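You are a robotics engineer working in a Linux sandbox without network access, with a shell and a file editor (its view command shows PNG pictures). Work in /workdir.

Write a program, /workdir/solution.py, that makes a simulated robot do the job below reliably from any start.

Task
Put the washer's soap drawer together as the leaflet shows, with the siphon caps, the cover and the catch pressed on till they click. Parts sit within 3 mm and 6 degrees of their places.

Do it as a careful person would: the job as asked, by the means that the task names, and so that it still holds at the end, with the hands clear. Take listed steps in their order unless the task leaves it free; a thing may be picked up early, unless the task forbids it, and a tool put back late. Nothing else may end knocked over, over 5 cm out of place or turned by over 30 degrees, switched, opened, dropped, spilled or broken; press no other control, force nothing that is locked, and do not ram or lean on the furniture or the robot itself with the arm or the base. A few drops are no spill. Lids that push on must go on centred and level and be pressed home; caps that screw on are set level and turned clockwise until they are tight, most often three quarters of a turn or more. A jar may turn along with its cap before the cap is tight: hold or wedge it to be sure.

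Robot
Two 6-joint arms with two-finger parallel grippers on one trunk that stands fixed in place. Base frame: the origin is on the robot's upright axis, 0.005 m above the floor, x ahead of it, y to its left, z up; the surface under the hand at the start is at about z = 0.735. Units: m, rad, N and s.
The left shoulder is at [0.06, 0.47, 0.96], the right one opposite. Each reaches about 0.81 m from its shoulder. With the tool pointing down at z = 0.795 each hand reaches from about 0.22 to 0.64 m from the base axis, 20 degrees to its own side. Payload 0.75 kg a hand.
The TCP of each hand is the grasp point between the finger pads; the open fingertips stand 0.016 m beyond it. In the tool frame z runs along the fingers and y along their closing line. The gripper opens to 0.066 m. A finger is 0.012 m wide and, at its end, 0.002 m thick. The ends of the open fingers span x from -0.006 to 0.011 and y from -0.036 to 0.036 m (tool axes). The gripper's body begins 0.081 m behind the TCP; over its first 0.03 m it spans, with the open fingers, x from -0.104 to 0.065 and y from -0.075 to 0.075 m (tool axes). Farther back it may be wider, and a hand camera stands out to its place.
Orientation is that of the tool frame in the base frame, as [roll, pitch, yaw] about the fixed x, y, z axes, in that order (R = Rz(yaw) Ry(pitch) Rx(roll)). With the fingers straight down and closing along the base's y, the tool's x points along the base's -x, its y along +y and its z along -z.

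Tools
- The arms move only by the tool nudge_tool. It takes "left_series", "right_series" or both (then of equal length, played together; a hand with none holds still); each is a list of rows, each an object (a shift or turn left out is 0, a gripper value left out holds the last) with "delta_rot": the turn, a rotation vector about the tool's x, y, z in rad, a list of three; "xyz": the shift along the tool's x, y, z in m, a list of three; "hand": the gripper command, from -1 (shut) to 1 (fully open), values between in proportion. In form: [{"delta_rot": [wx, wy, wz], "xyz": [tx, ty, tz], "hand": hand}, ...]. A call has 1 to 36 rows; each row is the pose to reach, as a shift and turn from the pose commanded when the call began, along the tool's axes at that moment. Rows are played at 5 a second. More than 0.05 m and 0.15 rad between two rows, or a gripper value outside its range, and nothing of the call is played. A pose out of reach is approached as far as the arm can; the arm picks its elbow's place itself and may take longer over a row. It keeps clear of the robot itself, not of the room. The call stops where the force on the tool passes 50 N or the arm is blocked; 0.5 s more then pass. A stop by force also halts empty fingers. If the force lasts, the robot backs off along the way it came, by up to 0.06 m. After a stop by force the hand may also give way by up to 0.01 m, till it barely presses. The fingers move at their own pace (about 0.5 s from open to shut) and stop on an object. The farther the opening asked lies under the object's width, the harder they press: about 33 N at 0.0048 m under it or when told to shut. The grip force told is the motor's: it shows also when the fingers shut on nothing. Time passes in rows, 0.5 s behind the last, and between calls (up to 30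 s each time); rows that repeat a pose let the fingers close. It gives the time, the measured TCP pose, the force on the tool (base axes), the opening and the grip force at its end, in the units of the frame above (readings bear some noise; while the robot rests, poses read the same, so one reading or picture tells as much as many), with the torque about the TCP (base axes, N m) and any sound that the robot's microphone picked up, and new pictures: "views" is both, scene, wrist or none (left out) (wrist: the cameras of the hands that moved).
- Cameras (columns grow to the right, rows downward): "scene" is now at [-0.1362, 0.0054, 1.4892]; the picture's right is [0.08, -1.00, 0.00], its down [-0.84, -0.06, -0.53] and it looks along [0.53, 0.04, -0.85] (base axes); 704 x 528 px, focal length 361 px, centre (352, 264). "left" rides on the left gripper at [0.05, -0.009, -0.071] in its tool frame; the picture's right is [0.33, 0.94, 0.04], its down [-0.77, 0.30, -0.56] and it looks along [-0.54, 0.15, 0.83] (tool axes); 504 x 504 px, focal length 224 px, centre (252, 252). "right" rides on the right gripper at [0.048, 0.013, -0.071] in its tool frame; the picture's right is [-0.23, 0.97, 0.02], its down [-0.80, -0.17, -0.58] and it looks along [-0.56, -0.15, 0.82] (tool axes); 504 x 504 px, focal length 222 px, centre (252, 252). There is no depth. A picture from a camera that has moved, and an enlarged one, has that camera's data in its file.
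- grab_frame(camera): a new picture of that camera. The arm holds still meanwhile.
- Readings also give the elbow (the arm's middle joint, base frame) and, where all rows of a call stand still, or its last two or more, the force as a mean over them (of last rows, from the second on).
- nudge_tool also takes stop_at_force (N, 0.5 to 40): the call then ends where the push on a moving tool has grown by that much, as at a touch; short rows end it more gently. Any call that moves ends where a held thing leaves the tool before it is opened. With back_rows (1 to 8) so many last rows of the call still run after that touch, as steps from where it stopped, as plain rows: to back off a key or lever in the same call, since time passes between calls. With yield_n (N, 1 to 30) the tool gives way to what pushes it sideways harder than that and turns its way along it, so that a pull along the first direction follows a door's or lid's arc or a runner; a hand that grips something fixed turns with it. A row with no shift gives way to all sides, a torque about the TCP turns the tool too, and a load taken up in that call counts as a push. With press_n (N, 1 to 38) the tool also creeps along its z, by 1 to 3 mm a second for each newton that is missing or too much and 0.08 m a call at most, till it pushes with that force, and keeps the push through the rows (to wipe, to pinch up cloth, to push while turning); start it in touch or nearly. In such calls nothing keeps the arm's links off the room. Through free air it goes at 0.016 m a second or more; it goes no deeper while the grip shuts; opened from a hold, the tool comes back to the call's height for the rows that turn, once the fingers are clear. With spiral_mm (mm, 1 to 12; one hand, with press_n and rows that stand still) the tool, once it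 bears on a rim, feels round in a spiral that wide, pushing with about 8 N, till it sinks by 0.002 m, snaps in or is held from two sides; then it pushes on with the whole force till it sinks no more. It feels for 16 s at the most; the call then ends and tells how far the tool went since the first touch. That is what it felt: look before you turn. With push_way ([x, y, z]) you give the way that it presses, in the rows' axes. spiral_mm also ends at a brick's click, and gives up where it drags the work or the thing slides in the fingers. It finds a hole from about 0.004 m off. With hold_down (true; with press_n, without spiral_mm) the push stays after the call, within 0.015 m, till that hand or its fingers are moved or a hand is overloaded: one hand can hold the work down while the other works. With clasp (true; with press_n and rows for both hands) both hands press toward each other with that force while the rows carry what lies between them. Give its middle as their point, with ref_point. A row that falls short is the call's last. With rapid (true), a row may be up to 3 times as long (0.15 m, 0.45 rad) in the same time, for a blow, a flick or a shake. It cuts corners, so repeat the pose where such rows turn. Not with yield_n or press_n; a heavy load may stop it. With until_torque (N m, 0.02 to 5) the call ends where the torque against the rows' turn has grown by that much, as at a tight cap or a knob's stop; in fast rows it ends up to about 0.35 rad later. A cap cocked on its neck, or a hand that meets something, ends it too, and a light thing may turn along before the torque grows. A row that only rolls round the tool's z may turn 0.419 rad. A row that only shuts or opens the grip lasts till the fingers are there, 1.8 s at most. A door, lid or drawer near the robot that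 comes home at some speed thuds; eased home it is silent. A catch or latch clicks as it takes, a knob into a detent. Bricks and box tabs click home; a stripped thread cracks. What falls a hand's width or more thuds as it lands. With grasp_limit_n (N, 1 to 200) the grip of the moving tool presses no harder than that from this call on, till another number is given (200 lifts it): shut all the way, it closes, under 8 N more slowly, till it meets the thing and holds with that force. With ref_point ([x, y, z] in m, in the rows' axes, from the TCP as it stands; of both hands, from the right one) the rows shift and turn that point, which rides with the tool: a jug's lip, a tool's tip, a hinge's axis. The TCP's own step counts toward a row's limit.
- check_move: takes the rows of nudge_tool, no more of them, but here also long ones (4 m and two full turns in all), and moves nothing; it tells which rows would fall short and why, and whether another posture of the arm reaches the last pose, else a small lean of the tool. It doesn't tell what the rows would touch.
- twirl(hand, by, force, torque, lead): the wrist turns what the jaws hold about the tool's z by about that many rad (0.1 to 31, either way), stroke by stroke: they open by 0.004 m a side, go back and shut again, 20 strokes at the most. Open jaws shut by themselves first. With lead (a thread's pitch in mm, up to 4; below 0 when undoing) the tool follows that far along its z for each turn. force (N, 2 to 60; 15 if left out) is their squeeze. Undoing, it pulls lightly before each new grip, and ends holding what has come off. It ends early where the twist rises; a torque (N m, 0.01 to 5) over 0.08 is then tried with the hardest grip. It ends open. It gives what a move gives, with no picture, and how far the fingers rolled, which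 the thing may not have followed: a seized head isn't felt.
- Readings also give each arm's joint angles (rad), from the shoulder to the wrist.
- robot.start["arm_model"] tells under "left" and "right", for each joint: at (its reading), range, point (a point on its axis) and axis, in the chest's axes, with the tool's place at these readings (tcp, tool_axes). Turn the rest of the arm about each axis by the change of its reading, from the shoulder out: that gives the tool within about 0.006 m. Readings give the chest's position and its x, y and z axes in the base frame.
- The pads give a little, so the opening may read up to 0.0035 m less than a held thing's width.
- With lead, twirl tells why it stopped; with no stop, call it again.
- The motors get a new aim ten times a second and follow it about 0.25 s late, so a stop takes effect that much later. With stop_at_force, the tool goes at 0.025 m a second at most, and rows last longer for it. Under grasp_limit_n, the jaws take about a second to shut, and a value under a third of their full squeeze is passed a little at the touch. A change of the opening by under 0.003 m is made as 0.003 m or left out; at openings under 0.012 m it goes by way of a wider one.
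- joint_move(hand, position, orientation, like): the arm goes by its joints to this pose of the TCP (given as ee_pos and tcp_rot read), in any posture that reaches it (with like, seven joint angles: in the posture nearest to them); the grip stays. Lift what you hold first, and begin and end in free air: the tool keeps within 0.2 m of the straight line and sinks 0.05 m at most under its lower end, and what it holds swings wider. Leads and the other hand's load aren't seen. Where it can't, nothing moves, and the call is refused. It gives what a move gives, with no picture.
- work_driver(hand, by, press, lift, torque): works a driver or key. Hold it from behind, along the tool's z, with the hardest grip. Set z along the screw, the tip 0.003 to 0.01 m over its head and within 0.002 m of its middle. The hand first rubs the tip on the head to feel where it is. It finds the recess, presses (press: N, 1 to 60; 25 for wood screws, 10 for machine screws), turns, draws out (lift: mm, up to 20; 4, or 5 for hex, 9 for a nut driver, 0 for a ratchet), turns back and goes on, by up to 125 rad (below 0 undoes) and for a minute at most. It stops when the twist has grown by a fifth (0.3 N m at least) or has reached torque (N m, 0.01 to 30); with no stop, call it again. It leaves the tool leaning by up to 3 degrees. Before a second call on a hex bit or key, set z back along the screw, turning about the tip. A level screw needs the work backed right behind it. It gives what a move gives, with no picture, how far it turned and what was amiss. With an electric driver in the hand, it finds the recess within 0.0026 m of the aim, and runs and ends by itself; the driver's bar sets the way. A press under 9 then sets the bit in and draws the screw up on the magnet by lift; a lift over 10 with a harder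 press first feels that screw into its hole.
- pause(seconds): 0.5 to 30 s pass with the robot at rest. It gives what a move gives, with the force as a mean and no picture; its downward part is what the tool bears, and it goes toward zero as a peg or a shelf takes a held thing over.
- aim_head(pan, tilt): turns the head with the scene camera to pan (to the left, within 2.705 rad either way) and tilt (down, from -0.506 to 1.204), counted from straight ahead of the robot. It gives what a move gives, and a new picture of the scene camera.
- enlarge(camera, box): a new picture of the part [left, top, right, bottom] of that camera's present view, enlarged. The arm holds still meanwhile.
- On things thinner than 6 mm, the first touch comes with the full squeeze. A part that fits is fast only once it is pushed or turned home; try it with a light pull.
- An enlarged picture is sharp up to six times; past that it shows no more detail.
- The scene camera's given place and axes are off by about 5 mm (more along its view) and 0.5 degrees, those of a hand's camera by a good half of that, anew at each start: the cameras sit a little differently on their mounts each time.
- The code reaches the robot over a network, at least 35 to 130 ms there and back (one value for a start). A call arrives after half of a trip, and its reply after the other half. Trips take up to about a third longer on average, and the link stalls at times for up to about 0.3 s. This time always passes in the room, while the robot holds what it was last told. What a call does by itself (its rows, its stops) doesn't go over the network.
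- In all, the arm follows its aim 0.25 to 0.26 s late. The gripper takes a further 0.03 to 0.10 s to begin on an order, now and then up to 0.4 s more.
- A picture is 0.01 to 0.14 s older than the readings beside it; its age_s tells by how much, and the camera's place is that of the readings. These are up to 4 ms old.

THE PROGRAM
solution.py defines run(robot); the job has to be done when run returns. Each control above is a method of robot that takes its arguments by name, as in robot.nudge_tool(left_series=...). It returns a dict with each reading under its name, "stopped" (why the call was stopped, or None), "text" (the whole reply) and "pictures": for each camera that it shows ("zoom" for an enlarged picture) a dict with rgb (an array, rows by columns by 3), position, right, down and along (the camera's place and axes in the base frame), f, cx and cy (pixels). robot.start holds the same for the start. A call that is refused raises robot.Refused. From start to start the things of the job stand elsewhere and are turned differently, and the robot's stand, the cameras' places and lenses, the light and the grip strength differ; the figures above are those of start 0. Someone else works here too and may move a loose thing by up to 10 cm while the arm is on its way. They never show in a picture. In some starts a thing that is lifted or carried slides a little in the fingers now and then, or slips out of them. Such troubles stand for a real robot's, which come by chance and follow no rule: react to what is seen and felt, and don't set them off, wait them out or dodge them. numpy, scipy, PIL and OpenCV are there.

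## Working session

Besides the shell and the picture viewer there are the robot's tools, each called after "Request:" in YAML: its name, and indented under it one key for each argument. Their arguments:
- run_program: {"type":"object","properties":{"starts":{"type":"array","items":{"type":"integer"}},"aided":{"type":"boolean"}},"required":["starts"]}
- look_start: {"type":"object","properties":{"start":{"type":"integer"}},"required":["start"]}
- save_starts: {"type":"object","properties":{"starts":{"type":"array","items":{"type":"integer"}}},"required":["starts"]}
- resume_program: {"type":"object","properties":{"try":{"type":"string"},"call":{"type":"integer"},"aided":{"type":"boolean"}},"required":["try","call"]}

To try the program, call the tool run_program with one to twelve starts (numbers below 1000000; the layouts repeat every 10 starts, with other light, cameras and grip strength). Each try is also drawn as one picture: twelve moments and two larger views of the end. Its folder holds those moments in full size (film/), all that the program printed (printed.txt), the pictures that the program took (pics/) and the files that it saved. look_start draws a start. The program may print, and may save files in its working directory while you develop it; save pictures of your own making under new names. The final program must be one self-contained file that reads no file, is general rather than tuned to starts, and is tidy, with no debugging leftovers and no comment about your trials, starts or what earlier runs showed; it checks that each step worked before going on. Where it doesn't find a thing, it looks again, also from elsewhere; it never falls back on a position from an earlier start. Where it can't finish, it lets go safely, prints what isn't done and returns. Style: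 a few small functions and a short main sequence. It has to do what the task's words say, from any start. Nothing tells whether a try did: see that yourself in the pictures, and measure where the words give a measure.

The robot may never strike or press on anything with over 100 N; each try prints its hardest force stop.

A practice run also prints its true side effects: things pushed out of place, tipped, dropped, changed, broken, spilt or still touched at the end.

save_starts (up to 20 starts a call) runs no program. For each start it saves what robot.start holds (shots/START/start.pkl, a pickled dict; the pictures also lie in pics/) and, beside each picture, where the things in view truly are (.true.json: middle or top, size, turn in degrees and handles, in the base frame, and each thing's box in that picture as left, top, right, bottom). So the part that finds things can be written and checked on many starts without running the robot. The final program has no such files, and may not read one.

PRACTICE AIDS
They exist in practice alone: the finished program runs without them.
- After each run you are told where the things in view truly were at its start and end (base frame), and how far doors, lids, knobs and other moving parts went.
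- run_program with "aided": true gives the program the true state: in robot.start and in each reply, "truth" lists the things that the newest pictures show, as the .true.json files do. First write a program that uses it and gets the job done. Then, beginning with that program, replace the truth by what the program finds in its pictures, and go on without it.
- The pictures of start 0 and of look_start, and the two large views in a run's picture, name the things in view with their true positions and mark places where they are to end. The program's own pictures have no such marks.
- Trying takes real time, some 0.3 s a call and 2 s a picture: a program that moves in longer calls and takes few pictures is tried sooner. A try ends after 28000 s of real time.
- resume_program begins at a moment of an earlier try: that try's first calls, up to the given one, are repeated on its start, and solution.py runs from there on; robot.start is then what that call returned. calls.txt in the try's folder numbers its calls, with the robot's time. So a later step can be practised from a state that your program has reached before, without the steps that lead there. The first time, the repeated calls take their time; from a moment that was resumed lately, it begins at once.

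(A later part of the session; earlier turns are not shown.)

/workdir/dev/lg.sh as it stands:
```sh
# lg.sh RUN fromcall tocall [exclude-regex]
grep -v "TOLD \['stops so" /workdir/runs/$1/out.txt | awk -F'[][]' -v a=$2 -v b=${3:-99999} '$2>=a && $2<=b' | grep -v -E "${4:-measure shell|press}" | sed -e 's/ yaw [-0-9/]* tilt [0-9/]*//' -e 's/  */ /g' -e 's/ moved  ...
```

```bash
cd /workdir && cat src/f_see.py src/g_plan.py
```

```text
# ---------------------------------------------------------------- finding things

SEARCH_SPOTS = [(0.52, 0.05), (0.52, 0.36), (0.68, 0.15), (0.33, 0.2), (0.55, 0.55), (0.3, 0.45), (0.75, 0.4), (0.35, 0.0)]
SURE = 0.62                                             # the credit from which a finding needs no second look


def evidence(cell, part, pic):
    """Per pixel: 1 where the part's colour shows, 0 where it does not, and in between where something else stands."""
    shown = pic.coloured(part.colour).astype(np.float32)
    alike = (part.colour, 'white' if part.colour == 'grey' else None)
    placed = [(thing, base.T @ T) for base in cell.standing(part)
              for thing, T in [(base, np.eye(4)), *((fitted, fitted.seat) for fitted in base.fitted)]]
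    for thing, T in placed:
        covered = cv2.dilate(pic.silhouette([(thing.shape, T)]), np.ones((5, 5))) > 0
        shown[covered] = 0.2 if thing is cell.leaflet or thing.colour in alike else np.maximum(shown[covered], 0.2)
    shown[cv2.dilate(pic.silhouette(pic.fingers), np.ones((9, 9))) > 0] = 0.2
    return shown


def blobs(cell, part, pic, count):
    """Places on the table where a patch of the part's colour and size shows, the likeliest first."""
    shown = cv2.resize(evidence(cell, part, pic), pic.size // 2, interpolation=cv2.INTER_AREA)
    pixels = np.stack(np.meshgrid(*map(np.arange, pic.size // 2)), axis=-1) * 2 + 0.5
    places = pic.on_level(pixels, cell.table + apply(part.rests[0], part.shape.middle)[2])
    size = part.shape.reach * pic.f / 2 / (pic.eye[2] - cell.table)
    peaks = cv2.GaussianBlur(shown, (0, 0), size * 0.35) - cv2.GaussianBlur(shown, (0, 0), size)
    peaks[(abs(places[..., 0] - 0.53) > 0.34) | (abs(places[..., 1]) > 0.7)] = 0
    for _ in range(count):
        if peaks.max() > 0.06:
            place = places.reshape(-1, 3)[peaks.argmax()]
            peaks[norm(places - place, axis=2) < part.shape.reach] = 0
            yield place


def guesses(cell, part, pic, place, anyhow=False):
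    """The poses near a place whose outlines best enclose the part's colour: resting level, or lying anyhow."""
    def rated(T, rise):
        middle = apply(T, part.shape.middle)
        aloft = pic.on_level(pic.project(place), ground + rise + middle[2] - part.shape.foot(T))
        inside = pic.silhouette([(part.shape, shifted(aloft - middle) @ T)], shrink)
        halo = cv2.dilate(inside, np.ones((7, 7))) - inside
        pattern = np.float32(inside / max(inside.sum(), 1) - halo / max(halo.sum(), 1))
        _, score, _, at = cv2.minMaxLoc(cv2.matchTemplate(shown, pattern, cv2.TM_CCORR))
        found = pic.on_level(pic.project(aloft) + (np.array(at) - slide) * shrink, aloft[2])
        return score, shifted(found - middle) @ T, rise

    def improved(guess):
        for spread in np.geomspace(0.3, 0.05, 40):
            other = rated(pose((0, 0, 0), DICE.normal(0, spread, 3)) @ guess[1], abs(DICE.normal(guess[2], spread * room)))
            guess = max(guess, other, key=lambda guess: guess[0])
        return guess

    size = part.shape.reach * pic.f / norm(place - pic.eye)
    shrink, ground = max(1, int(size / 22)), cell.ground(part, place)
    slide = int(0.6 * size / shrink)
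    shown = cv2.resize(evidence(cell, part, pic), pic.size // shrink, interpolation=cv2.INTER_AREA)
    shown = np.pad(shown, slide, constant_values=0.2)
    if anyhow:
        room = 0.07 if cell.shell.covers(place, 0.04) else 0.015
        ranked = [rated(pose((0, 0, 0), turn), DICE.uniform(0, room)) for turn in Rotation.random(600, DICE).as_rotvec()]
    else:
        ranked = [rated(T, 0) for rest in part.rests
                  for T in spins(24)[:24 // (len(part.twins) if abs(rest[2, 2]) > 0.99 else 1)] @ rest]
    ranked.sort(key=lambda guess: -guess[0])
    return [T for score, T, _ in (map(improved, ranked[:16]) if anyhow else ranked[:5]) if score > 0.2]


def credit(cell, part, fit, pic):
    """The fit's score, cut down where little of the part is in view or its inside has another colour."""
    T, screens = fit.T, cell.bodies(part) + part.fittings(fit.T)
    rows, columns = np.nonzero(pic.silhouette([(part.shape, T)])[::4, ::4])
    far = pic.eye + (np.c_[(np.c_[columns, rows] * 4 - pic.centre) / pic.f, np.ones(len(rows))]) @ pic.T[:3, :3].T
    depth = np.minimum(part.shape.crossing(apply(inv(T), pic.eye), apply(inv(T), far)), 1)
    seen = (depth < 1) & pic.shows(pic.eye + depth[:, None] * (far - pic.eye), screens)
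    filled = pic.coloured(part.colour)[rows * 4, columns * 4][seen].sum() / (seen.sum() + 10)
    in_view = pic.shows(landmarks(part, T), screens).mean()
    return fit.score * min(1, filled / 0.55) * np.interp(in_view, (0, 0.45, 0.9), (0, 0.8, 1))


def identify(cell, arm, part, place, doubt, thorough=False):
    """Looks closely at a place: how credible it is that the part is there, and its pose."""
    pic = arm.close_up(place[None], part.shape.reach * 1.25 + 0.015)
    found, screens = [(0, None)], cell.bodies(part)
    for anyhow in (False, True)[:1 + thorough]:
        starts = guesses(cell, part, pic, place, anyhow) if found[-1][0] < SURE else []
        starts += [about(apply(T, part.shape.middle), Z * np.pi) @ T for T in starts[:3]]
        fits = [Fit(part, T, [pic], (8, 12, 12, 12) if anyhow else doubt, part.shape.reach * 0.15, screens) for T in starts]
        fit = max(fits, key=lambda fit: credit(cell, part, fit, pic), default=None)
        if fit and fit.score > 0.15:
            fit = best_fit(part, [fit.T], [pic], (8, 8, 5, 5) if anyhow else (4, 3, 2, 3), 0.004, screens, 8, 0.75)
            found.append((credit(cell, part, fit, pic) - 0.05 * anyhow, fit.T))
            note('identify', part, pic, fit, found[-1][0], 'anyhow' * anyhow)
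    return max(found, key=lambda finding: finding[0])


def examine(cell, arm, part, place, doubt):
    """Follows up a weak sign of a part from nearer by."""
    reach = part.shape.reach
    view(cell, arm, place + reach * spins(8)[:, :3, 0], 0.13 + reach, Z + DICE.normal(0, 0.25, 3) * [1, 1, 0])
    if cell.shell.covers(place, 0.04):
        relocate(cell, arm, cell.shell, (5, 4, 1.5, 3))
    place = min(blobs(cell, part, arm.picture(), 4), key=lambda blob: norm(blob - place), default=place)
    belief, T = identify(cell, arm, part, place, doubt, part in cell.loose)
    if belief > 0.48:
        cell.settle(part, T)


def find_leaflet(cell):
    """Finds the leaflet by its bright rim against the table, so that its drawings are not taken for parts."""
    places = itertools.product(np.arange(0.58, 0.95, 0.008), np.arange(-0.4, 0.4, 0.015), [cell.table])
    poses = chains(shifted(list(places)), turned(Z, np.arange(-20, 21, 2) * DEG))
    rim = [[(3, y, 8), (-8, y, 0)] for y in range(-210, 211, 30)]
    rim += [[(0.365 * z, s * 210, z), (0.365 * z - 8, s * 235, z)] for z in (10, 30, 50, 70) for s in BOTH]
    scores = np.zeros(len(poses))
    for arm in cell.arms:
        park(cell, cell.other(arm))
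        view(cell, arm, np.array([(0.75, y, cell.table) for y in np.linspace(-0.4, 0.4, 17)]), 0.5, Z - X, height=0.15)
        pic = arm.picture()
        white = np.where(pic.silhouette(pic.fingers), np.nan, pic.coloured('white'))
        white = np.pad(white, 1, constant_values=np.nan)
        for pair in np.array(rim) * MM:
            pixels = pic.project(pair @ poses[:, :3, :3].swapaxes(1, 2) + poses[:, None, :3, 3])
            columns, rows = np.clip(pixels + 1.5, 0, pic.size + 1).astype(int).T
            scores += np.nan_to_num(np.subtract(*white[rows, columns]))
    cell.leaflet.T = poses[scores.argmax()] if scores.max() > 14 else None
    note('leaflet', cell.leaflet, pic, Fit(cell.leaflet, poses[scores.argmax()], [pic], (.001,) * 4, .001), scores.max())


def search(cell, parts, doubt=(15, 4, 3, 15)):
    """Looks for those parts whose places are not known: where they were last seen, then all over the table."""
    spots = [(arm, part.last_seen[:2], 0.1, 0.26) for part in parts if part.T is None and part.last_seen is not None
             for arm in sorted(cell.arms, key=lambda arm: -arm.side * part.last_seen[1]) if arm.side * part.last_seen[1] > -0.2]
    spots += [(arm, (x, y * arm.side), 0.18, 0.36) for group in (SEARCH_SPOTS[:2], SEARCH_SPOTS[2:])
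              for arm in cell.arms for x, y in group]
    for arm, spot, width, distance in spots:
        missing = [part for part in parts if part.T is None]
        if not missing:
            return
        park(cell, cell.other(arm))
        patch = np.array([*spot, cell.table]) + [(a, b, 0) for a in (-0.1, 0.1) for b in (-width, 0, width)]
        view(cell, arm, patch, distance, np.array([-0.4, 0.2 * arm.side, 1]), height=0.15)
        whole, signs = arm.picture(), []
        for part in missing:
            belief, T = 0, None
            for place in blobs(cell, part, whole, 3):
                if belief < SURE:
                    belief, T = max((belief, T), identify(cell, arm, part, place, doubt), key=lambda finding: finding[0])
            if belief >= SURE:
                cell.settle(part, T)
            elif belief > 0.2 and arm.side * T[1, 3] > -0.15:
                signs.append((part, apply(T, part.shape.middle)))
        for part, place in signs:
            examine(cell, arm, part, place, doubt)


# ---------------------------------------------------------------- calibration

def calibrate_camera(arm):
    """Corrects the camera's place on the hand by where the fingertips show."""
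    shape = Shape(finger_hulls(arm.opening / MM, FINGER), 1)
    pic = arm.close_up(apply(arm.T, [[0, s * arm.opening / 2, 0] for s in BOTH]), 0.018)
    pic.riders = ()
    fit = best_fit(Part('fingers', 'black', shape, 1), [arm.T @ shifted(Z * z) for z in (0, 0.004, -0.004)], [pic],
                   (4, 4, 0.02, 0.02), 0.01)
    note('fingers', None, pic, fit, (inv(arm.T) @ fit.T)[:3, 3] / MM)
    if fit.score > 0.4:
        arm.mount = inv(fit.T) @ pic.T
    return fit.score > 0.4


def shell_sightings(cell, arm):
    """The joints' readings, and the shell's pose from the camera, in several postures."""
    sightings, shell, mounted = [], cell.shell, False
    park(cell, cell.other(arm))
    for distance, x, y in ((0.3, -0.3, 0.3), (0.22, 0, 0), (0.24, 0.2, 0.9), (0.36, -0.4, 1.1), (0.24, -0.9, -0.2),
                           (0.33, -1, 0.2), (0.2, -0.5, 0.5)):
        view(cell, arm, landmarks(shell), distance, np.array([x, y * arm.side, 1]), [shell], 0.13)
        mounted = mounted or calibrate_camera(arm)
        pic = arm.close_up(landmarks(shell), 0.035)
        starts = guesses(cell, shell, pic, shell.middle)[:1]
        starts = [shifted(apply(T, shell.shape.middle) - shell.middle) @ shell.T for T in starts] + [shell.T]
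        fit = best_fit(shell, starts, [pic], (25, 20, 4, 4), 0.02, tries=25, enough=0.75)
        fit = best_fit(shell, [fit.T], [pic], (3, 4, 1.5, 1.5), 0.004, tries=5)
        note('sighting', None, pic, fit)
        if fit.score > 0.68:
            shell.T = fit.T
            sightings.append((arm, arm.reading, inv(pic.T) @ fit.T))
    return sightings


def calibrate(cell):
    """Finds the joints' offsets, the parts' scale and the table's height from many views of the level shell."""
    def shell_pose(values):
        return pose(values[13:16], Z * values[16])

    def misfits(values):
        rows = [values[:12] / (np.tile([0.7, 2, 2, 2.5, 2.5, 3], 2) * DEG)]
        for arm, reading, seen in sightings:
            offsets = values[:12].reshape(2, 6)[cell.arms.index(arm)]
            camera = arm.forward(reading + offsets) @ arm.mount
            error = inv(camera) @ shell_pose(values) @ inv(shifted(seen[:3, 3] * (values[12] - 1)) @ seen)
            rows += [error[:3, 3] / MM, turn_of(error) / (0.25 * DEG)]
        return np.concatenate(rows)

    cell.size_parts(1.0)
    search(cell, [cell.shell], (20, 20, 5, 15))
    if cell.shell.T is None:
        raise Setback('the shell is not to be seen')
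    groups = [shell_sightings(cell, arm) for arm in cell.arms]
    if min(map(len, groups)) < 4:
        raise Setback('the shell did not show well enough')
    sightings, T = sum(groups, []), cell.shell.T
    solved = least_squares(misfits, np.r_[np.zeros(12), 1, T[:3, 3], np.arctan2(T[1, 0], T[0, 0])], loss='soft_l1')
    note('calibrated', None, None, None, solved.x[:12] / DEG, solved.x[12:], np.abs(solved.fun[12:]).reshape(-1, 6).max(axis=1))
    if np.sort(abs(solved.fun))[-6] > 4:
        raise Setback('the views of the shell do not agree')
    for arm, offsets in zip(cell.arms, solved.x[:12].reshape(2, 6)):
        arm.offsets = offsets
    cell.size_parts(solved.x[12])
    cell.shell.T, cell.table = shell_pose(solved.x), solved.x[15]


# ---------------------------------------------------------------- planning grasps

REGRASP_COST = 4
# a part is taken in a grasp (in its frame) that squeezing may turn into a square one, and goes to a place
Move = collections.namedtuple('Move', 'part arm kind grasp square opening place final')


def posture_costs(cell, tools, opening):
    """Per tool pose and arm: the cost of holding the hand there, the things around aside."""
    room = hand_shape(round(opening / MM)).foot(tools) - cell.table
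    common = np.where(room > 1.2 * MM, np.exp(-abs(room) / 0.004), np.inf) + 3 * (1 + tools[..., 2, 2])
    above = shifted(Z * 0.05) @ tools
    return np.stack([common + np.maximum(arm.strain(tools), arm.strain(above)) for arm in cell.arms], axis=-1)


def crowding(bodies, others, least, ample):
    """A cost that is 0 with ample room around the bodies, and inf with less than the least."""
    gap = clearance(bodies, [*others, (STAND, np.eye(4))], ample)
    return 4 * ((ample - gap) / (ample - least)) ** 2 if gap >= least else np.inf


def hand_crowding(tool, opening, others):
    hand = hand_shape(round(opening / MM))
    return crowding([(hand, tool), (hand, tool @ shifted(-Z * 0.03))], others, 1.5 * MM, 0.01)


def resting_places(cell, part, tilts=UPRIGHT):
    """Poses in which the part could be laid down on free bits of the table."""
    def drawbacks(spot):
        probe = np.array([[*spot, cell.table + 0.006]])
        return -min(shape.gap(apply(inv(T), probe), part.shape.reach + 0.07) for shape, T in others)

    others = [*cell.bodies(part), (STAND, np.eye(4))]
    steps = sorted(itertools.product(np.arange(-2, 3) * 0.03, repeat=2), key=norm)
    spots = [min(np.add(steps, (x, s * y)), key=drawbacks)
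             for x, y in ((0.33, 0.06), (0.34, 0.2), (0.38, 0.36), (0.48, 0.15), (0.53, 0.34)) for s in BOTH]
    lays = chains(tilts, part.lays)
    return chains(shifted([[*spot, cell.table] for spot in spots]), spins(12), shifted(np.outer(-part.shape.foot(lays), Z)) @ lays)


def seat_poses(cell, part):
    """The poses in which the part is let go over its seat."""
    return cell.shell.T @ shifted(Z * (part.entry - part.travel)) @ part.seat @ part.twins


def laying_place(cell, arm):
    """A pose in which the hand can lay down its load as it holds it now; tilted, if it cannot be level."""
    part = arm.load
    for tilt in np.array([0, 10, 25, 45, 65]) * DEG:
        tilts = spins(8) @ turned(X, tilt) @ inv(spins(8)) if tilt else UPRIGHT
        places = chains(resting_places(cell, part, tilts), part.twins[::1 + (tilt > 0) * len(part.twins) // 8])
        tools = places @ inv(arm.hold)
        costs = posture_costs(cell, shifted(Z * 3 * MM) @ tools, arm.opening)[:, cell.arms.index(arm)]
        costs += 0.5 * abs(arm.joints(tools) - arm.q).sum(axis=1)
        best, _ = cheapest(costs, lambda index: crowding(arm.bodies(tools[index]), cell.bodies(), 0.008, 0.04))
        if best is not None:
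            return places[best]
    raise Setback(f'there is no room to lay down the {part.name}')


def seating_twin(cell, arm):
    """Which way round the hand can best seat its load as it holds it now."""
    tools = seat_poses(cell, arm.load) @ inv(arm.hold)
    costs = posture_costs(cell, tools, arm.opening)[:, cell.arms.index(arm)]
    hand = hand_shape(round(arm.opening / MM) + 11)
    best, _ = cheapest(costs, lambda index: crowding([(hand, tools[index])], cell.bodies(), -MM, 0.01))
    if best is None:
        raise Setback(f'the {arm.load.name} cannot be seated as it sits in the hand')
    return best


def cheapest_way(costs, first, last):
    """The cost and the (place, grasp, arm) steps of the best way from a start, over stops, to a goal."""
    onward, held = [np.r_[np.full(last, np.inf), np.zeros(len(costs) - last)]], []
    for _ in range(4):
        held.append((costs + onward[-1][:, None, None]).min(axis=0))
        onward.append(onward[0].copy())
        onward[-1][first:last] = REGRASP_COST + (costs[first:last] + held[-1]).min(axis=(1, 2))
    totals = (costs[:first] + held[-1]).min(axis=(1, 2))
    way, p = [], totals.argmin()
    while held and p < last:
        g, a = np.unravel_index((costs[p] + held.pop()).argmin(), costs.shape[1:])
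        to = (costs[:, g, a] + onward[len(held)]).argmin()
        way, p = way + [(p, g, a), (to, g, a)], to
    return totals.min(), way


def plan(cell, part):
    """The first move of the part's cheapest way to its seat, by way of the table if need be; None if there is none."""
    starts, stops = part.T @ part.twins, resting_places(cell, part)
    places, first, last = np.concatenate([starts, stops, seat_poses(cell, part)]), len(starts), len(starts) + len(stops)
    openings, checked = part.widths + 0.009, set()
    costs = np.stack([posture_costs(cell, places @ grasp, opening) + cost
                      for grasp, opening, cost in zip(part.grasps, openings, part.grasp_costs)], axis=1)
    costs[last:] += part.seat_costs[:, None]
    while True:
        total, way = cheapest_way(costs, first, last)
        if not np.isfinite(total):
            return None
        fresh = {step[:2] for step in way} - checked
        if not fresh:
            (p, g, a), (to, _, _) = way[:2]
            grasp = part.twins[p] @ part.grasps[g]
            note('plan', part, None, None, cell.arms[a].name, total, len(checked), [(int(g), int(a), round(float(costs[p, g, a]), 1), int(np.arccos(-(places[p] @ part.grasps[g])[2, 2].clip(-1, 1)) / DEG), places[p, :2, 3].round(2).tolist()) for p, g, a in way])
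            return Move(part, cell.arms[a], g, grasp, grasp, openings[g], places[to] @ inv(part.twins[p]), to >= last)
        for p, g in fresh:
            costs[p, g] += hand_crowding(places[p] @ part.grasps[g], openings[g], cell.bodies(part))
            if first <= p < last and p not in checked:
                costs[p] += crowding([(part.shape, places[p])], cell.bodies(part), 0.012, 0.025)
            checked |= {p, (p, g)}


def encloses(part, grasp, width, opening):
    """Whether the open hand is clear of the part and both pads would close on its full width."""
    def meets(side, back):
        pad, flank = apply(grasp, [(0, side * opening / 2, -back), (0, side * 0.42 * width, -back)])
        return part.shape.crossing(pad, flank[None])[0] < 1

    return (all(meets(side, 2.5 * MM) or meets(side, 5 * MM) for side in BOTH)
            and clearance([(hand_shape(round(opening / MM)), grasp)], [(part.shape, np.eye(4))], MM) >= MM)


def thin_spots(part, count=400):
    """Grasps at random spots of the part, wherever it has two parallel faces close enough together."""
    grasps = []
    for solid, across in zip(DICE.choice(part.shape.solids, count), itertools.cycle((X, Y, Z))):
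        point = DICE.dirichlet(np.full(len(solid.corners), 4 / len(solid.corners))) @ solid.corners
        patch = point + 1.5 * MM * np.cross(across, np.vstack([np.eye(3), -np.eye(3)]))
        a, b = (0.1 * (1 - np.minimum(part.shape.crossing(point + 0.1 * s * across, patch), 2)) for s in BOTH)
        if np.ptp(a + b) < 0.7 * MM and 0 < a[0] + b[0] < 0.05:
            cost = 5 + 50 * norm(point - part.shape.middle)
            grasps += pinches(point + across * (a[0] - b[0]) / 2, across, a[0] + b[0], ALL_ROUND, 0.003, cost)
    return grasps


def fetching_move(cell, part, grasps, widths, grasp_costs, count=100000):
    """Takes a part that is hard to get at askew of one of the grasps, to lay it down within easier reach."""
    def drawbacks(index):
        i = index // 2
        cost = hand_crowding(tools[i], openings[i], others)
        return cost if cost < np.inf and encloses(part, inv(part.T) @ tools[i], widths[kinds[i]], openings[i]) else np.inf

    kinds, others = DICE.integers(len(grasps), size=count), cell.bodies(part)
    skew, lean, twist = DICE.uniform(-1, 1, (3, count)) * np.array([[45], [8], [46]]) * DEG * DICE.integers(2, size=(3, count))
    slides = DICE.uniform(-0.009, 0.009, (count, 3)) * [1, 0, 1] * DICE.uniform(0.3, 1, (count, 1))
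    squares = DICE.choice(part.twins, count) @ grasps[kinds] @ turned(Y, lean) @ shifted(slides)
    tools = part.T @ squares @ turned(X, skew)
    tools[:, :3, :3] = (turned(Z, twist) @ tools)[:, :3, :3]
    askew = np.arccos(np.minimum(dots(tools[:, :, 1], (part.T @ squares)[:, :, 1]), 1))
    tight = DICE.integers(2, size=count)
    openings = np.minimum(widths[kinds] / np.cos(askew) + (0.009 + 0.014 * askew) * (1 - 0.35 * tight), WIDEST)
    stuck = (hand_shape(0).foot(chains(part.lays, part.twins[::1 + len(part.twins) // 5])[:, None] @ squares) < 0).all(axis=0)
    costs = posture_costs(cell, tools, 0) + (14 * askew + 400 * norm(slides, axis=1) + 5 * stuck + 3 * tight + grasp_costs[kinds])[:, None]
    costs[tools[:, 2, 3] - abs(tools[:, 2, 1]) * openings / 2 - abs(tools[:, 2, 0]) * 0.005 < cell.table + 1.5 * MM] = np.inf
    best, total = cheapest(costs.ravel(), drawbacks, 5000)
    if best is None:
        return None
    i, a = divmod(best, 2)
    note('fetch', part, None, None, cell.arms[a].name, total, kinds[i], skew[i] / DEG, twist[i] / DEG, slides[i] / MM, squares[i][:3, 3] / MM, widths[kinds[i]] / MM)
    return Move(part, cell.arms[a], kinds[i] % len(part.grasps), inv(part.T) @ tools[i], squares[i], openings[i], None, False)


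def seating_move(cell, part):
    """The next move toward the part's seat: in a proper grasp if possible, else in any that gets hold of it."""
    cell.settle(part, part.T)
    move = (plan(cell, part) or fetching_move(cell, part, part.grasps, part.widths, part.grasp_costs)
            or fetching_move(cell, part, *list(map(np.array, zip(*thin_spots(part))))[:3]))
    if move is None:
        part.forget()
        raise Setback(f'no hand gets at the {part.name}')
    return move


def station_costs(cell, stations):
    """For poses of the shell: how awkward it is to seat the parts that are still loose."""
    total = np.zeros(len(stations))
    for part in cell.loose:
        if part in cell.standing():
            grasps = chains([part.seat], part.twins[::1 + len(part.twins) // 8], part.grasps[part.seat_costs == 0])
            tools = stations[:, None] @ grasps
            costs = [arm.strain(tools) + 3 * (1 + tools[..., 2, 2]) + 2 * (arm.side * part.middle[1] < 0)
                     for arm in cell.arms]
            total += np.min(costs, axis=(0, 2))
    return total


def sliding_way(start, end):
    """Level poses on a straight way along the table, with most of the turn toward its end."""
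    shift, turn = (start - end)[:3, 3] * [1, 1, 0], turn_of(inv(end) @ start)[2]
    t = np.linspace(0, 1, 4 + int(max(norm(shift) / 0.006, abs(turn) / 0.035)))
    return shifted(np.outer((1 - t) ** 2, shift)) @ end @ turned(Z, turn * (1 - t ** 2))


def station_move(cell):
    """The move that slides the shell to within easy reach; None if it stands well enough."""
    def drawbacks(i):
        drawer = [(shell.shape, stations[i]), (front.shape, stations[i] @ front.seat)]
        cost = crowding(drawer, others if i or not shell.fitted else cell.bodies(shell, *cell.loose), 0.002, 0.035)
        if i == 0 or np.isinf(cost):
            return cost
        way, move = sliding_way(shell.T, stations[i]), move_to(i)
        return (cost + crowding([(shell.shape, T) for T in way[3::3]], others, 0.004, 0.025)
                + 0.2 * move.arm.strain(way @ move.grasp).max() + hand_crowding(way[-1] @ move.grasp, opening, others))

    def move_to(i):
        g, a = np.unravel_index(hands[i].argmin(), hands[i].shape)
        return Move(shell, cell.arms[a], g, shell.grasps[g], shell.grasps[g], opening, stations[i], True)

    shell, front, others, opening = cell.shell, cell.loose[-1], cell.bodies(cell.shell), 0.012
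    if any(part in cell.loose and shell.covers(part.middle) for part in cell.standing()):
        return None
    turns = np.arange(-5, 6) * 30 * DEG
    places = [(x, y, cell.table) for x in np.arange(0.3, 0.47, 0.025) for y in np.arange(-0.15, 0.16, 0.025)]
    stations = np.vstack([[shell.T], chains(shifted(places), turned(Z, turns + turn_of(shell.T)[2]))])
    hands = np.stack([posture_costs(cell, stations @ grasp, opening) + cost
                      for grasp, cost in zip(shell.grasps, shell.grasp_costs)], axis=1)
    hands += hands[0] + [[hand_crowding(T, opening, others + shell.fittings(shell.T))] for T in shell.T @ shell.grasps]
    costs = station_costs(cell, stations) + 4 * norm(stations[:, :3, 3] - shell.T[:3, 3], axis=1)
    costs[1:] += (12 if shell.fitted else 2) + 0.6 * np.tile(abs(turns), len(places)) + 0.3 * hands[1:].min(axis=(1, 2))
    best, _ = cheapest(costs, drawbacks, 600)
    note('station', None, None, None, costs[0], _, *([stations[best, :2, 3], turn_of(stations[best])[2] / DEG, move_to(best).arm.name, hands[best].argmin() // 2] if best else []))
    return move_to(best) if best else None
```

```bash
cd /workdir && cat src/h_handle.py src/i_seat.py src/j_main.py dev/debug.py dev/main.py
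```

```text
# ---------------------------------------------------------------- taking and putting down

def measure(cell, part, poses, pics, doubt):
    """The part's fit near one of the poses; it is sought farther off where it does not fit well there."""
    screens = cell.bodies(part) + [body for arm in cell.arms for body in arm.bodies(arm.T)[1:] if arm.load is not part]
    fit = best_fit(part, poses, pics, doubt, max(doubt[:2]) * 1.5 * MM, screens, 10, 0.65)
    if fit.score < (0.64 if part.shape.slender else 0.52):
        reach = part.shape.reach
        along = fit.T @ shifted(np.outer(np.linspace(-0.4, 0.4, 7) * reach * part.shape.slender, part.shape.lengthwise))
        wider = (6, 0, 0, 6) if part is cell.shell else (6, 6, min(10, 0.5 / reach), min(10, 0.5 / reach))
        far = best_fit(part, [*poses, *np.unique(along, axis=0)], pics, np.add(doubt, wider), 0.01, screens, 12, 0.64)
        far = best_fit(part, [far.T], pics, (2, 2, 3, 3), 0.003, screens, 6, 0.7)
        fit = far if far.score > max(fit.score + 0.1, 0.45) else fit
    note('measure', part, None, fit, 'moved', (apply(fit.T, part.shape.middle) - apply(poses[0], part.shape.middle)) / MM, turn_of(fit.T @ inv(poses[0])) / DEG)
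    return fit


def relocate(cell, arm, part, doubt):
    """Measures a resting part anew from where the camera is."""
    pics = [arm.close_up(landmarks(part), 3 * doubt[0] * MM)]
    fits = [measure(cell, part, [part.T @ T], pics, doubt) for T in part.likenesses]
    fit = max(fits, key=lambda fit: fit.score + 0.04 * (fit is fits[0]))
    if fit.score < 0.4:
        part.forget()
        raise Setback(f'the {part.name} is not where it was')
    part.T = fit.T


def regard_load(cell, arm, pic=None, other_holds=()):
    """Measures how the part sits in the hand."""
    part, T = arm.load, arm.T @ arm.hold
    pic = pic or arm.close_up(landmarks(part, T), 0.012)
    fit = measure(cell, part, [T, *(arm.T @ hold for hold in other_holds)], [pic], (2, 2, 3, 3))
    if fit.score < 0.22 or arm.opening < EMPTY:
        raise Setback(f'the {part.name} does not sit in the hand as it should')
    part.T, arm.hold = fit.T, inv(arm.T) @ fit.T


def grip(cell, move):
    """Closes the hand on a part, measuring it anew on the way in."""
    def tool(back):
        return part.levelled(part.T)[0] @ move.grasp @ shifted(-Z * back)

    def check(doubt):
        relocate(cell, arm, part, doubt)
        if norm((tool(0) - planned)[:3, 3]) > 0.02 or norm(turn_of(tool(0) @ inv(planned)) * [2, 2, 1]) > 10 * DEG:
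            raise Setback(f'the {part.name} does not lie as planned')

    part, arm = move.part, move.arm
    planned = tool(0)
    park(cell, cell.other(arm))
    arm.set_opening(move.opening + 0.014)
    travel(cell, arm, tool(0.06))
    check((6, 4, 3, 6))
    part.grasp_costs[move.kind] += 1.5                  # so that a grasp that fails is not tried for ever
    arm.go(tool(0.028))
    check((2, 2, 2, 2))
    arm.set_opening(move.opening)
    arm.go(tool(0.018))
    for back in (0.012, 0.006, 0):
        arm.shift((tool(back) - arm.T)[:3, 3])
        if norm((tool(back) - arm.T)[:3, 3]) > 0.0055:
            raise Setback(f'the fingers do not get around the {part.name}')
    note('at grasp', part, None, None, (inv(tool(0)) @ arm.T)[:3, 3] / MM)
    arm.set_opening(0)
    note('closed', part, None, None, arm.opening / MM, move.opening / MM)
    if not max(EMPTY, move.opening - (0.014 if move.final else 0.028)) < arm.opening < move.opening - 0.003:
        raise Setback(f'the fingers missed the {part.name}')


def take(cell, move):
    grip(cell, move)
    arm = move.arm
    arm.load, arm.hold = move.part, inv(move.grasp)
    arm.shift(Z * 0.025)
    regard_load(cell, arm, other_holds=inv(line(move.grasp, move.square, 0.03)))


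def release(arm):
    """Takes the load off the arm, opens a little and backs out along the fingers."""
    arm.unload()
    arm.load = None
    arm.set_opening(arm.opening + 0.011)
    arm.shift(-0.035 * arm.T[:3, 2])


def slide(cell, move):
    """Drags the shell along the table with its weight eased, since a stretched arm cannot lift it."""
    grip(cell, move)
    shell, arm = move.part, move.arm
    hold = inv(arm.T) @ shell.T
    way = [*shifted(Z * 0.01) @ sliding_way(shell.T, move.place), shifted(-Z * 0.002) @ move.place]
    arm.follow(way @ inv(hold), free=False)
    shell.T = arm.T @ hold
    note('slid', None, None, None, (shell.T - move.place)[:3, 3] / MM, arm.force)
    release(arm)
    relocate(cell, arm, shell, (6, 4, 3, 4))


def put_down(cell, arm, place=None):
    if place is None or np.isinf(posture_costs(cell, shifted(Z * 4 * MM) @ place @ inv(arm.hold), arm.opening)[cell.arms.index(arm)]):
        place = laying_place(cell, arm)
    travel(cell, arm, shifted(Z * 0.025) @ place @ inv(arm.hold), 0.025)
    with contextlib.suppress(Setback):
        regard_load(cell, arm)
    arm.go(shifted(Z * 0.012) @ place @ inv(arm.hold), step=0.005)
    for level in (0.005, -0.003):
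        arm.shift(place[:3, 3] + Z * level - (arm.T @ arm.hold)[:3, 3], free=level > 0)
    note('down', None, None, None, (arm.T @ arm.hold - place)[:3, 3] / MM)
    cell.settle(arm.load, arm.T @ arm.hold)
    release(arm)


def recover(cell):
    """After a setback: lays down what a hand still holds, and backs out of the work."""
    for arm in cell.arms:
        if arm.load:
            arm.shift(Z * 0.02)
            arm.load.T = arm.T @ arm.hold
        if arm.load and arm.opening < EMPTY:
            arm.load.forget()
            arm.load = None
        elif arm.load:
            put_down(cell, arm)
        elif arm.grip == -1 and arm.opening >= EMPTY:
            release(arm)
        elif arm.T[2, 3] < cell.table + 0.1:
            arm.shift(-0.03 * arm.T[:3, 2])


# ---------------------------------------------------------------- seating the parts

def sight(cell, eye, part):
    """Measures the shell and a part at its seat with one arm's camera, so that the arm's errors cancel."""
    shell, other = cell.shell, cell.other(eye)
    holder = other if other.load else eye
    pics = [eye.close_up(landmarks(part, holder.T @ holder.hold if holder.load else shell.T @ part.seat), 0.02),
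            eye.close_up(landmarks(shell), 0.01)]
    for pic in pics:
        pic.riders.append((hand_shape(round(other.opening / MM)), inv(pic.T) @ other.T))
    fit = measure(cell, shell, [shell.T], pics, (5, 4, 1.5, 3))
    if fit.score < 0.4:
        shell.forget()
        raise Setback('the shell is not where it was')
    shell.T = fit.T
    if holder.load:
        regard_load(cell, holder, pics[0])
    else:
        fit = measure(cell, part, [shell.T @ part.seat], pics[:1], (1, 5, 2, 2))
        part.T = fit.T if fit.score > 0.3 else None
    note('sight', part, None, None, eye.name, *(state(cell, holder, part) if part.T is not None else []))


def watch(cell, eye, part):
    """Takes a camera to where it sees the shell and a part's seat from the side."""
    shell = cell.shell
    side = np.array([0.7, 0.3, 0] if abs(part.seat[1, 3]) > 0.08 else [0.3, 0.65, 0]) + DICE.normal(0, 0.15, 3)
    side *= np.sign(apply(inv(shell.T), eye.shoulder))
    points = np.vstack([landmarks(shell), landmarks(part, shifted(Z * part.entry) @ shell.T @ part.seat)])
    view(cell, eye, points, 0.24, Z + shell.T[:3, :3] @ side, [shell, part])


def misplacement(cell, part, T):
    """How far a pose of the part is from its seat: the shift in the shell's axes, and the angle."""
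    T = inv(cell.shell.T @ part.seat) @ T
    tilt = np.arccos(min(T[2, 2], 1))
    return T[:3, 3], tilt if len(part.twins) > 2 else norm(turn_of(T @ part.twins), axis=1).min()


def steer(cell, arm, offset, free=True):
    """Shifts the load toward an offset from its seat; returns the offset that it gets to."""
    arm.shift(apply(cell.shell.T @ arm.load.seat, offset) - (arm.target @ arm.hold)[:3, 3], free)
    note('steer', None, None, None, offset / MM, *state(cell, arm, arm.load)[:2])
    return misplacement(cell, arm.load, arm.T @ arm.hold)[0]


def feel_in(cell, arm, eye):
    """Lowers the load with a light push, rubbing it about wherever it sticks; tells whether it has gone in."""
    part, aside, rubs = arm.load, np.zeros(3), 0
    soft = (inv(cell.shell.T) @ arm.frames(arm.q)[0])[:3, 1]  # the way in which the arm yields most
    offset = steer(cell, arm, Z * (part.entry + 0.003))
    while not arm.snapped and offset[2] > part.entry - part.travel:
        height = offset[2]
        depth = 0.005 if height > part.entry - 0.008 else min(0.01, height + 0.004)
        offset = steer(cell, arm, aside * [1, 1, 0] + Z * (height - depth), free=False)
        if offset[2] < height - 1.5 * MM:
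            aside, rubs = aside * 0.7, max(0, rubs - 1)
            continue
        sight(cell, eye, part)
        offset, angle = misplacement(cell, part, part.T)
        push = np.sign(DICE.normal(0, 0.5 * MM, 3) - offset) * [1, 1, 0]
        aside += 0.7 * MM * push + 1.5 * MM * soft * (soft @ push)
        rubs += 1
        if rubs > 12 or angle > 4 * DEG:
            break
    sight(cell, eye, part)
    return arm.snapped or misplacement(cell, part, part.T)[0][2] < part.entry - part.travel + MM


def insert(cell, arm):
    """Brings the load over its seat, lets it in and lets go."""
    def hovering(gap):
        return shifted(Z * (part.travel + gap)) @ seat_poses(cell, part)[twin] @ inv(arm.hold)

    part, twin, arm.snapped = arm.load, seating_twin(cell, arm), False
    travel(cell, arm, hovering(0.03), 0.03)
    regard_load(cell, arm)
    eye = arm
    for attempt in range(4):
        if attempt >= 2 or part.shape.reach > 0.08:    # a large part hides too much from its own hand's camera
            eye = cell.other(arm)
            watch(cell, eye, part)
        sight(cell, eye, part)
        for gap in (0.018, 0.009):
            arm.go(hovering(gap))
            sight(cell, eye, part)
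        if feel_in(cell, arm, eye):
            cell.shell.fitted.append(part)
            release(arm)
            part.snapped = arm.snapped
            return
        steer(cell, arm, Z * (part.entry + 0.03))
    raise Setback(f'the {part.name} does not go in')


def hover_over(cell, part):
    """Brings the hand that is best placed upright over a part on the shell, with the shell in its view."""
    def drawbacks(index):
        a, i = divmod(index, len(tools))
        lenses[a].T = shifted(Z * 0.04) @ tools[i] @ cell.arms[a].mount
        return hand_crowding(tools[i], 0, cell.bodies(part)) + 2 * (1 - lenses[a].shows(landmarks(cell.shell)).mean())

    top, lenses = apply(cell.shell.T @ part.seat, part.top), [arm.lens() for arm in cell.arms]
    tools = chains([shifted(top)], spins(12), turned(Y, np.array([180, 170, 160]) * DEG), spins(24))
    costs = np.concatenate([np.maximum(arm.strain(tools), arm.strain(shifted(Z * 0.04) @ tools)) + 60 * (1 + tools[:, 2, 2])
                            + 0.2 * abs(arm.joints(tools) - arm.q).sum(axis=1) for arm in cell.arms])
    best, _ = cheapest(costs + DICE.uniform(0, 0.3, len(costs)), drawbacks)
    if best is None:
        raise Setback(f'no hand gets on top of the {part.name}')
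    arm = cell.arms[best // len(tools)]
    park(cell, cell.other(arm))
    arm.set_opening(0.04)
    travel(cell, arm, shifted(Z * 0.04) @ tools[best % len(tools)], 0.05)
    return arm


def press(cell, arm, part):
    """Pushes on the part's top with shut fingers, harder and harder, till it snaps."""
    top = apply(part.T, part.top)
    arm.set_opening(0)
    arm.snapped = False
    for gap in (0.015, 0.006, 0):
        arm.shift(top + Z * gap - arm.T[:3, 3], free=gap > 0)
    touching = arm.aim
    way = -Z + 0.8 * (cell.shell.middle - top) * [1, 1, 0]  # a little inward, so that the shell cannot tip
    for force in range(6, 49 if part.clicks else 15, 4):
        arm.play([touching + arm.lean(way * force)] * 2)
        note('press', None, None, None, force, (arm.T[:3, 3] - top) / MM, arm.force)
        if arm.snapped or norm(arm.force) > (25 if part.snapped else 39):
            break
    arm.play(np.linspace(arm.aim, touching, 4))
    part.snapped, part.presses = part.snapped or arm.snapped, part.presses + 1
    arm.shift(Z * 0.035)
    arm.set_opening(0.04)


def in_place(cell, eye, part):
    """Whether a part on the shell is all the way in; None if it does not show on its seat at all."""
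    sight(cell, eye, part)
    shift, angle = misplacement(cell, part, part.T) if part.T is not None else (np.ones(3), 1)
    if norm(shift[:2]) > 0.005 or angle > 12 * DEG:
        return None
    return max(norm(shift[:2]), shift[2]) < 0.0025 and angle < 5 * DEG


def inspect(cell, part):
    """Checks a part on the shell from the side; one that neither camera finds there counts as loose again."""
    for eye in sorted(cell.arms, key=lambda arm: norm(arm.T[:3, 3] - cell.shell.middle)):
        park(cell, cell.other(eye))
        watch(cell, eye, part)
        if (verdict := in_place(cell, eye, part)) is not None:
            return verdict
    cell.shell.fitted.remove(part)
    part.last_seen, part.snapped = cell.shell.middle, False
    raise Setback(f'the {part.name} is not on its seat')


def finish(cell, part):
    """Presses a part home where it needs that, and checks that it sits in its place."""
    if part.clicks or not inspect(cell, part):
        arm = hover_over(cell, part)
        if in_place(cell, arm, part) is not None:
            press(cell, arm, part)
        if not (part.clicks and in_place(cell, arm, part) or inspect(cell, part)):
            raise Setback(f'the {part.name} has not gone home')
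        if part.clicks and not part.snapped and part.presses < 3:
            raise Setback(f'the {part.name} has not clicked')
    part.done = True


# ---------------------------------------------------------------- the job

def prepare(cell):
    """Calibrates the arms and finds the things on the table."""
    calibrate(cell)
    find_leaflet(cell)
    search(cell, [thing for thing in cell.things if thing is not cell.leaflet])
    return True


def advance(cell, part):
    """Takes the next step toward having the part in its place; tells whether it is there."""
    needed = [cell.shell] if part in cell.shell.fitted else [cell.shell, part]
    search(cell, needed)
    for thing in needed:
        if thing.T is None:
            raise Setback(f'the {thing.name} is not to be seen')
    if part in cell.shell.fitted:
        finish(cell, part)
    elif move := station_move(cell):
        slide(cell, move)
    else:
        move = seating_move(cell, part)
        take(cell, move)
        if move.final:
            insert(cell, move.arm)
        else:
            put_down(cell, move.arm, move.place)
    return part.done


def withdraw(cell):
    recover(cell)
    for arm in cell.arms:
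        park(cell, arm)
    return True


def persist(cell, tries, step, *arguments):
    """Repeats a step till it tells that it is through, recovering from setbacks in between."""
    shaken = False
    for _ in range(tries):
        try:
            if shaken:
                recover(cell)
            shaken = False
            if step(cell, *arguments):
                return True
        except Setback as setback:
            print(f'Setback: {setback}.')
            shaken = True
    return False


def run(robot):
    cell = Cell(robot)
    if persist(cell, 3, prepare):
        all(persist(cell, 14, advance, part) for part in cell.loose)
    persist(cell, 3, withdraw)
    left = [part.name for part in cell.loose if not part.done]
    print(f"Not done: {', '.join(left)}." if left else 'The soap drawer is assembled.')

# ---- development only
import time, pickle, traceback, os
np.set_printoptions(precision=2, suppress=True, linewidth=220)
OUT = open('out.txt', 'w'); DBG = dict(n=0, calls=0, truth={}, t0=time.time(), cell=None, clock=0)
_print = print
def print(*a):
    _print(f"[{DBG['calls']}]", *a, file=OUT, flush=True)
    if a not in DBG.setdefault('said', []): _print(*a); DBG['said'].append(a)
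def log(*a): _print(f"[{DBG['calls']}]", *[f'{x:.3g}' if isinstance(x, (float, np.floating)) else x for x in a], file=OUT, flush=True)
NAMES = {'shell': 'soap drawer shell', 'cover': 'softener cover', 'gate': 'liquid gate', 'comb': 'powder comb', 'front': 'drawer front', 'catch': 'drawer catch', 'board': 'slotted board', 'rear cap': 'siphon cap', 'front cap': 'siphon cap', 'leaflet': 'leaflet'}
def truth_err(part, T):
    ts = DBG['truth'].get(NAMES.get(part.name))
    if not ts: return ''
    m = apply(T, part.shape.middle); t = min(ts, key=lambda t: norm(m - t['centre']))
    return f"err{((m - t['centre']) / MM).round().astype(int)} yaw {np.arctan2(T[1,0],T[0,0])/DEG:.0f}/{t['yaw']:.0f} tilt {np.arccos(np.clip(T[2,2],-1,1))/DEG:.0f}/{t['tilt']}"
def note(what, part, pic, fit, *more):
    if fit is None: return log(what, part.name if part else '', *more)
    DBG['n'] += 1; os.makedirs('n', exist_ok=True); ims = []
    for m in fit.matches:
        im = m.pic.rgb.copy(); J, off, w = m.pull(fit.T, np.zeros(3), 1)
        for u, o, ww in zip(m.pic.project(apply(fit.T, m.points)), off, w):
            cv2.circle(im, tuple((u * 16).astype(int).tolist()), 12, (0, 220, 0) if ww > .25 and abs(o) < 1.2 else (255, 0, 0), -1, cv2.LINE_AA, 4)
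        cv2.putText(im, f"{DBG['n']} {what} {part.name if part else ''} {fit.score:.2f}", (4, 20), 0, .7, (255, 0, 255), 2); ims.append(im[..., ::-1])
    DBG.setdefault('notes', []).append(dict(what=what, part=part and part.name, T=fit.T, score=fit.score, jpg=[cv2.imencode('.jpg', i)[1] for i in ims], hands=[(a.T, a.opening, a.mount) for a in DBG['cell'].arms], world={p.name: p.T for p in DBG['cell'].standing()}, fitted=[p.name for p in DBG['cell'].shell.fitted], scale=DBG['cell'].shell.shape.high[0] / .083, table=DBG['cell'].table,
        pics=[dict(jpg=cv2.imencode('.jpg', m.pic.rgb, [1, 97, cv2.IMWRITE_JPEG_SAMPLING_FACTOR, cv2.IMWRITE_JPEG_SAMPLING_FACTOR_444])[1], f=m.pic.f, cx=m.pic.centre[0] + .5, cy=m.pic.centre[1] + .5, T=m.pic.T) for m in fit.matches]))
    log(f"#{DBG['n']}", what, part.name if part else '', f'{fit.score:.2f}/{fit.count}', truth_err(part, fit.T) if part else '', *more)
def state(cell, arm, part):
    D = inv(cell.shell.T @ part.seat) @ (arm.T @ arm.hold if arm.load else part.T); D = D @ min(part.twins, key=lambda W: norm(turn_of(D @ W)))
    out = [np.r_[D[:3, 3] / MM, (turn_of(D) if len(part.twins) < 5 else swing(Z, D[:3, 2])) / DEG].round(1), arm.force]
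    if DBG['truth'].get(NAMES[part.name]):
        s = DBG['truth']['soap drawer shell'][0]; t = min(DBG['truth'][NAMES[part.name]], key=lambda t: norm(np.array(t['centre']) - apply(cell.shell.T @ part.seat, part.shape.middle)))
        out += ['TRUE', ((turned(Z, -s['yaw'] * DEG)[:3, :3] @ (np.array(t['centre']) - s['centre']) - apply(part.seat, part.shape.middle) + Z * cell.shell.shape.high[2] * 30 / 62) / MM).round(1)]
    return out
class Spy:
    def __init__(s, robot): s.robot, s.start, s.Refused = robot, robot.start, robot.Refused; s.keep(robot.start)
    def keep(s, r):
        DBG['clock'] = r.get('clock', DBG['clock']); DBG['last'] = {**DBG.get('last', {}), **{k: v for k, v in r.items() if k != 'pictures'}}
        t = r.get('truth') or []
        if isinstance(t, dict): t = t.get('things', [])
        for n in {x['name'] for x in t}: DBG['truth'][n] = [x for x in t if x['name'] == n]
        odd = [l for l in r['text'].split('\n') if l and not l.startswith(('left', 'right', 'chest', 'clock', 'head', 'stops so', 'stopped')) and 'picture' not in l and l != 'taken' and 'times; it' not in l]
        if odd or r.get('stopped'): log('TOLD', odd, r.get('stopped'))
    def __getattr__(s, name):
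        def call(**k):
            DBG['calls'] += 1; r = getattr(s.robot, name)(**k); s.keep(r); return r
        return call
_Cell = Cell
class Cell(_Cell):
    def __init__(s, robot): super().__init__(robot); DBG['cell'] = s
_follow = Arm.follow
def follow(s, path, free=True):
    l0, q0, g0 = s.lead, s.reading, s.goal; told = _follow(s, path, False)
    DBG.setdefault('moves', []).append((s.name, free, len(path), l0, s.lead, q0, g0, s.goal, s.reading))
    if free: s.relax()
    return told
Arm.follow = follow
_advance = advance
def advance(cell, part):
    if not any(a.load for a in cell.arms):
        DBG.setdefault('states', {})[DBG['calls']] = pickle.dumps(dict(scale=cell.shell.shape.high[0] / .083, table=cell.table, fitted=[p.name for p in cell.shell.fitted],
            parts={p.name: {k: getattr(p, k) for k in ('T', 'last_seen', 'snapped', 'done', 'presses')} for p in cell.things}, arms=[{k: getattr(a, k) for k in ('offsets', 'mount', 'lead', 'aim', 'goal', 'grip')} for a in cell.arms]))
        pickle.dump(DBG['states'], open('states.pkl', 'wb')); log('STEP', part.name)
    return _advance(cell, part)
def restore(cell, run, call):
    s = pickle.loads(pickle.load(open(f'/workdir/runs/{run}/states.pkl', 'rb'))[call]); cell.size_parts(s['scale']); cell.table = s['table']
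    for p in cell.things: p.__dict__.update(s['parts'][p.name])
    cell.shell.fitted = [p for p in cell.loose if p.name in s['fitted']]
    for a, d in zip(cell.arms, s['arms']): a.__dict__.update(d)
    return True
def resumed(run_name, call, fn=None):
    def go(robot):
        global prepare, advance
        DBG['calls'] = call; robot.start['pictures'] = {n: robot.grab_frame(camera=n)['pictures'][n] for n in ('left', 'right')}
        prepare = lambda cell: restore(cell, run_name, call); adv = advance; advance = lambda cell, part: part.done or adv(cell, part)
        if fn: cell = Cell(robot); prepare(cell); return fn(cell)
        _run(robot)
    return guarded(go)
_run = run
def guarded(fn):
    def run(robot):
        try: fn(Spy(robot))
        except Exception: log(traceback.format_exc()); _print('CRASH', traceback.format_exc()[-300:])
        finally:
            pickle.dump(DBG.get('notes', []), open('notes.pkl', 'wb')); pickle.dump(DBG.get('moves', []), open('moves.pkl', 'wb')); log('end', f"real {time.time() - DBG['t0']:.0f} cpu {time.process_time():.0f} clock {DBG['clock']}")
    return run
run = guarded(run)
```

```bash
cd /workdir && ls runs | tail -12; cat dev/show.py dev/off.py dev/ed.py; W=150 sh dev/lg.sh 031_start43 40 175 "nothing" | grep -E "catch|leaflet|calib" | head -40
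```

```text
029_start36
030_start26
031_start40
031_start41
031_start42
031_start43
031_start44
031_start45
031_start46
031_start47
031_start48
031_start49
import sys,pickle,cv2,numpy as np
# show.py RUN cols size n n n ...   (RUN:n also allowed)
run,c,sz=sys.argv[1],int(sys.argv[2]),int(sys.argv[3]);ims=[];C={}
for a in sys.argv[4:]:
    r,n=a.split(':') if ':' in a else (run,a)
    if r not in C:C[r]=pickle.load(open(f'/workdir/runs/{r}/notes.pkl','rb'))
    lo,hi=(n.split('-')+[n])[:2]
    for k in range(int(lo),int(hi)+1): ims+=[cv2.resize(cv2.imdecode(j,1),(sz,sz),interpolation=cv2.INTER_AREA) for j in C[r][k-1]['jpg']]
ims+=[ims[0]*0]*(-len(ims)%c)
cv2.imwrite('/tmp/s.png',np.vstack([np.hstack(ims[i:i+c]) for i in range(0,len(ims),c)]))
# offline helpers: exec(open('dev/off.py').read())
import glob,pickle,sys
exec(''.join(open(f).read() for f in sorted(glob.glob('/workdir/src/*.py'))))
np.set_printoptions(precision=2, suppress=True, linewidth=200)
def note(*a): pass
_N={}
def load(run,n):
    if run not in _N: _N[run]=pickle.load(open(glob.glob(f'/workdir/runs/{run}*/notes.pkl')[0] if '_' not in run else f'/workdir/runs/{run}/notes.pkl','rb'))
    d=_N[run][n-1]; pics=[]
    for p in d['pics']:
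        T,o,m=min(d['hands'],key=lambda h:norm((h[0]@h[2]-p['T'])[:3,3]))
        pics.append(Picture(dict(p,rgb=cv2.imdecode(p['jpg'],1)),p['T'],[(fingers_shape(round(o/MM)),inv(m))]))
    return d,pics
def parts(s): return {p.name:p for p in [shell_part(s),board_part(s),leaflet_part(),*loose_parts(s)]}
def draw(fit,txt='',z=1):
    ims=[]
    for m in fit.matches:
        im=cv2.resize(m.pic.rgb,None,fx=z,fy=z,interpolation=cv2.INTER_CUBIC); J,off,w=m.pull(fit.T,np.zeros(3),1)
        for u,o,ww in zip(m.pic.project(apply(fit.T,m.points)),off,w):
            cv2.circle(im,tuple((((u+.5)*z-.5)*16).astype(int).tolist()),14,(0,220,0) if ww>.25 and abs(o)<1.2 else (255,0,0),-1,cv2.LINE_AA,4)
        cv2.putText(im,f'{txt} {fit.score:.2f}',(4,20),0,.7,(255,0,255),2); ims.append(im)
    return ims
def mont(ims,c,sz=None):
    ims=[cv2.resize(i,(sz,sz),interpolation=cv2.INTER_AREA) if sz else i for i in ims]; ims+=[ims[0]*0]*(-len(ims)%c)
    cv2.imwrite('/tmp/s.png',np.vstack([np.hstack(ims[i:i+c]) for i in range(0,len(ims),c)])[...,::-1])
class FakeRobot:
    def __init__(s,n): s.start=pickle.load(open(f'/workdir/shots/{n}/start.pkl','rb'))
def world(run,n,fitted=()):
    d,pics=load(run,n); cell=Cell(FakeRobot(0)); cell.size_parts(d['scale']); cell.table=d['table']
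    for p in cell.things: p.T=d['world'].get(p.name)
    cell.shell.fitted=[p for p in cell.loose if p.name in d.get('fitted',fitted)]
    for a,(T,o,m) in zip(cell.arms,d['hands']): a.reading=a.joints(T); a.opening=o; a.mount=m; a.relax()
    return cell,{p.name:p for p in cell.things},d,pics
def sub(f,a,b,n=1):
    f='/workdir/'+(f if '/' in f else 'src/'+f+'.py');s=open(f).read()
    assert s.count(a)>=1 and (n!=1 or s.count(a)==1),(f,s.count(a),a[:60]);open(f,'w').write(s.replace(a,b))
def cut(f,a,b,new):
    f='/workdir/'+(f if '/' in f else 'src/'+f+'.py');s=open(f).read();i=s.index(a);j=s.index(b,i+1) if b else len(s);open(f,'w').write(s[:i]+new+s[j:])
[46] #18 leaflet leaflet 0.28/148 36
[86] #33 identify catch 0.46/156 err[-7 -11 -5] 0.193 
[103] #34 identify catch 0.85/204 err[-7 -9 3] 0.337 
[111] #35 identify catch 0.33/177 err[-15 -16 -3] 0.194 
[112] #36 identify catch 0.80/198 err[-13 -11 -3] 0.468 
[119] #37 identify catch 0.79/208 err[-14 -11 -3] 0.388 
[120] #38 identify catch 0.85/208 err[-14 -11 -4] 0.411 
[165] #39 identify catch 0.87/167 err[-10 -7 -1] 0.406 
[166] #40 identify catch 0.72/167 err[-12 -5 1] 0.324 
[167] #41 identify catch 0.87/168 err[-9 -7 -2] 0.408 
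```

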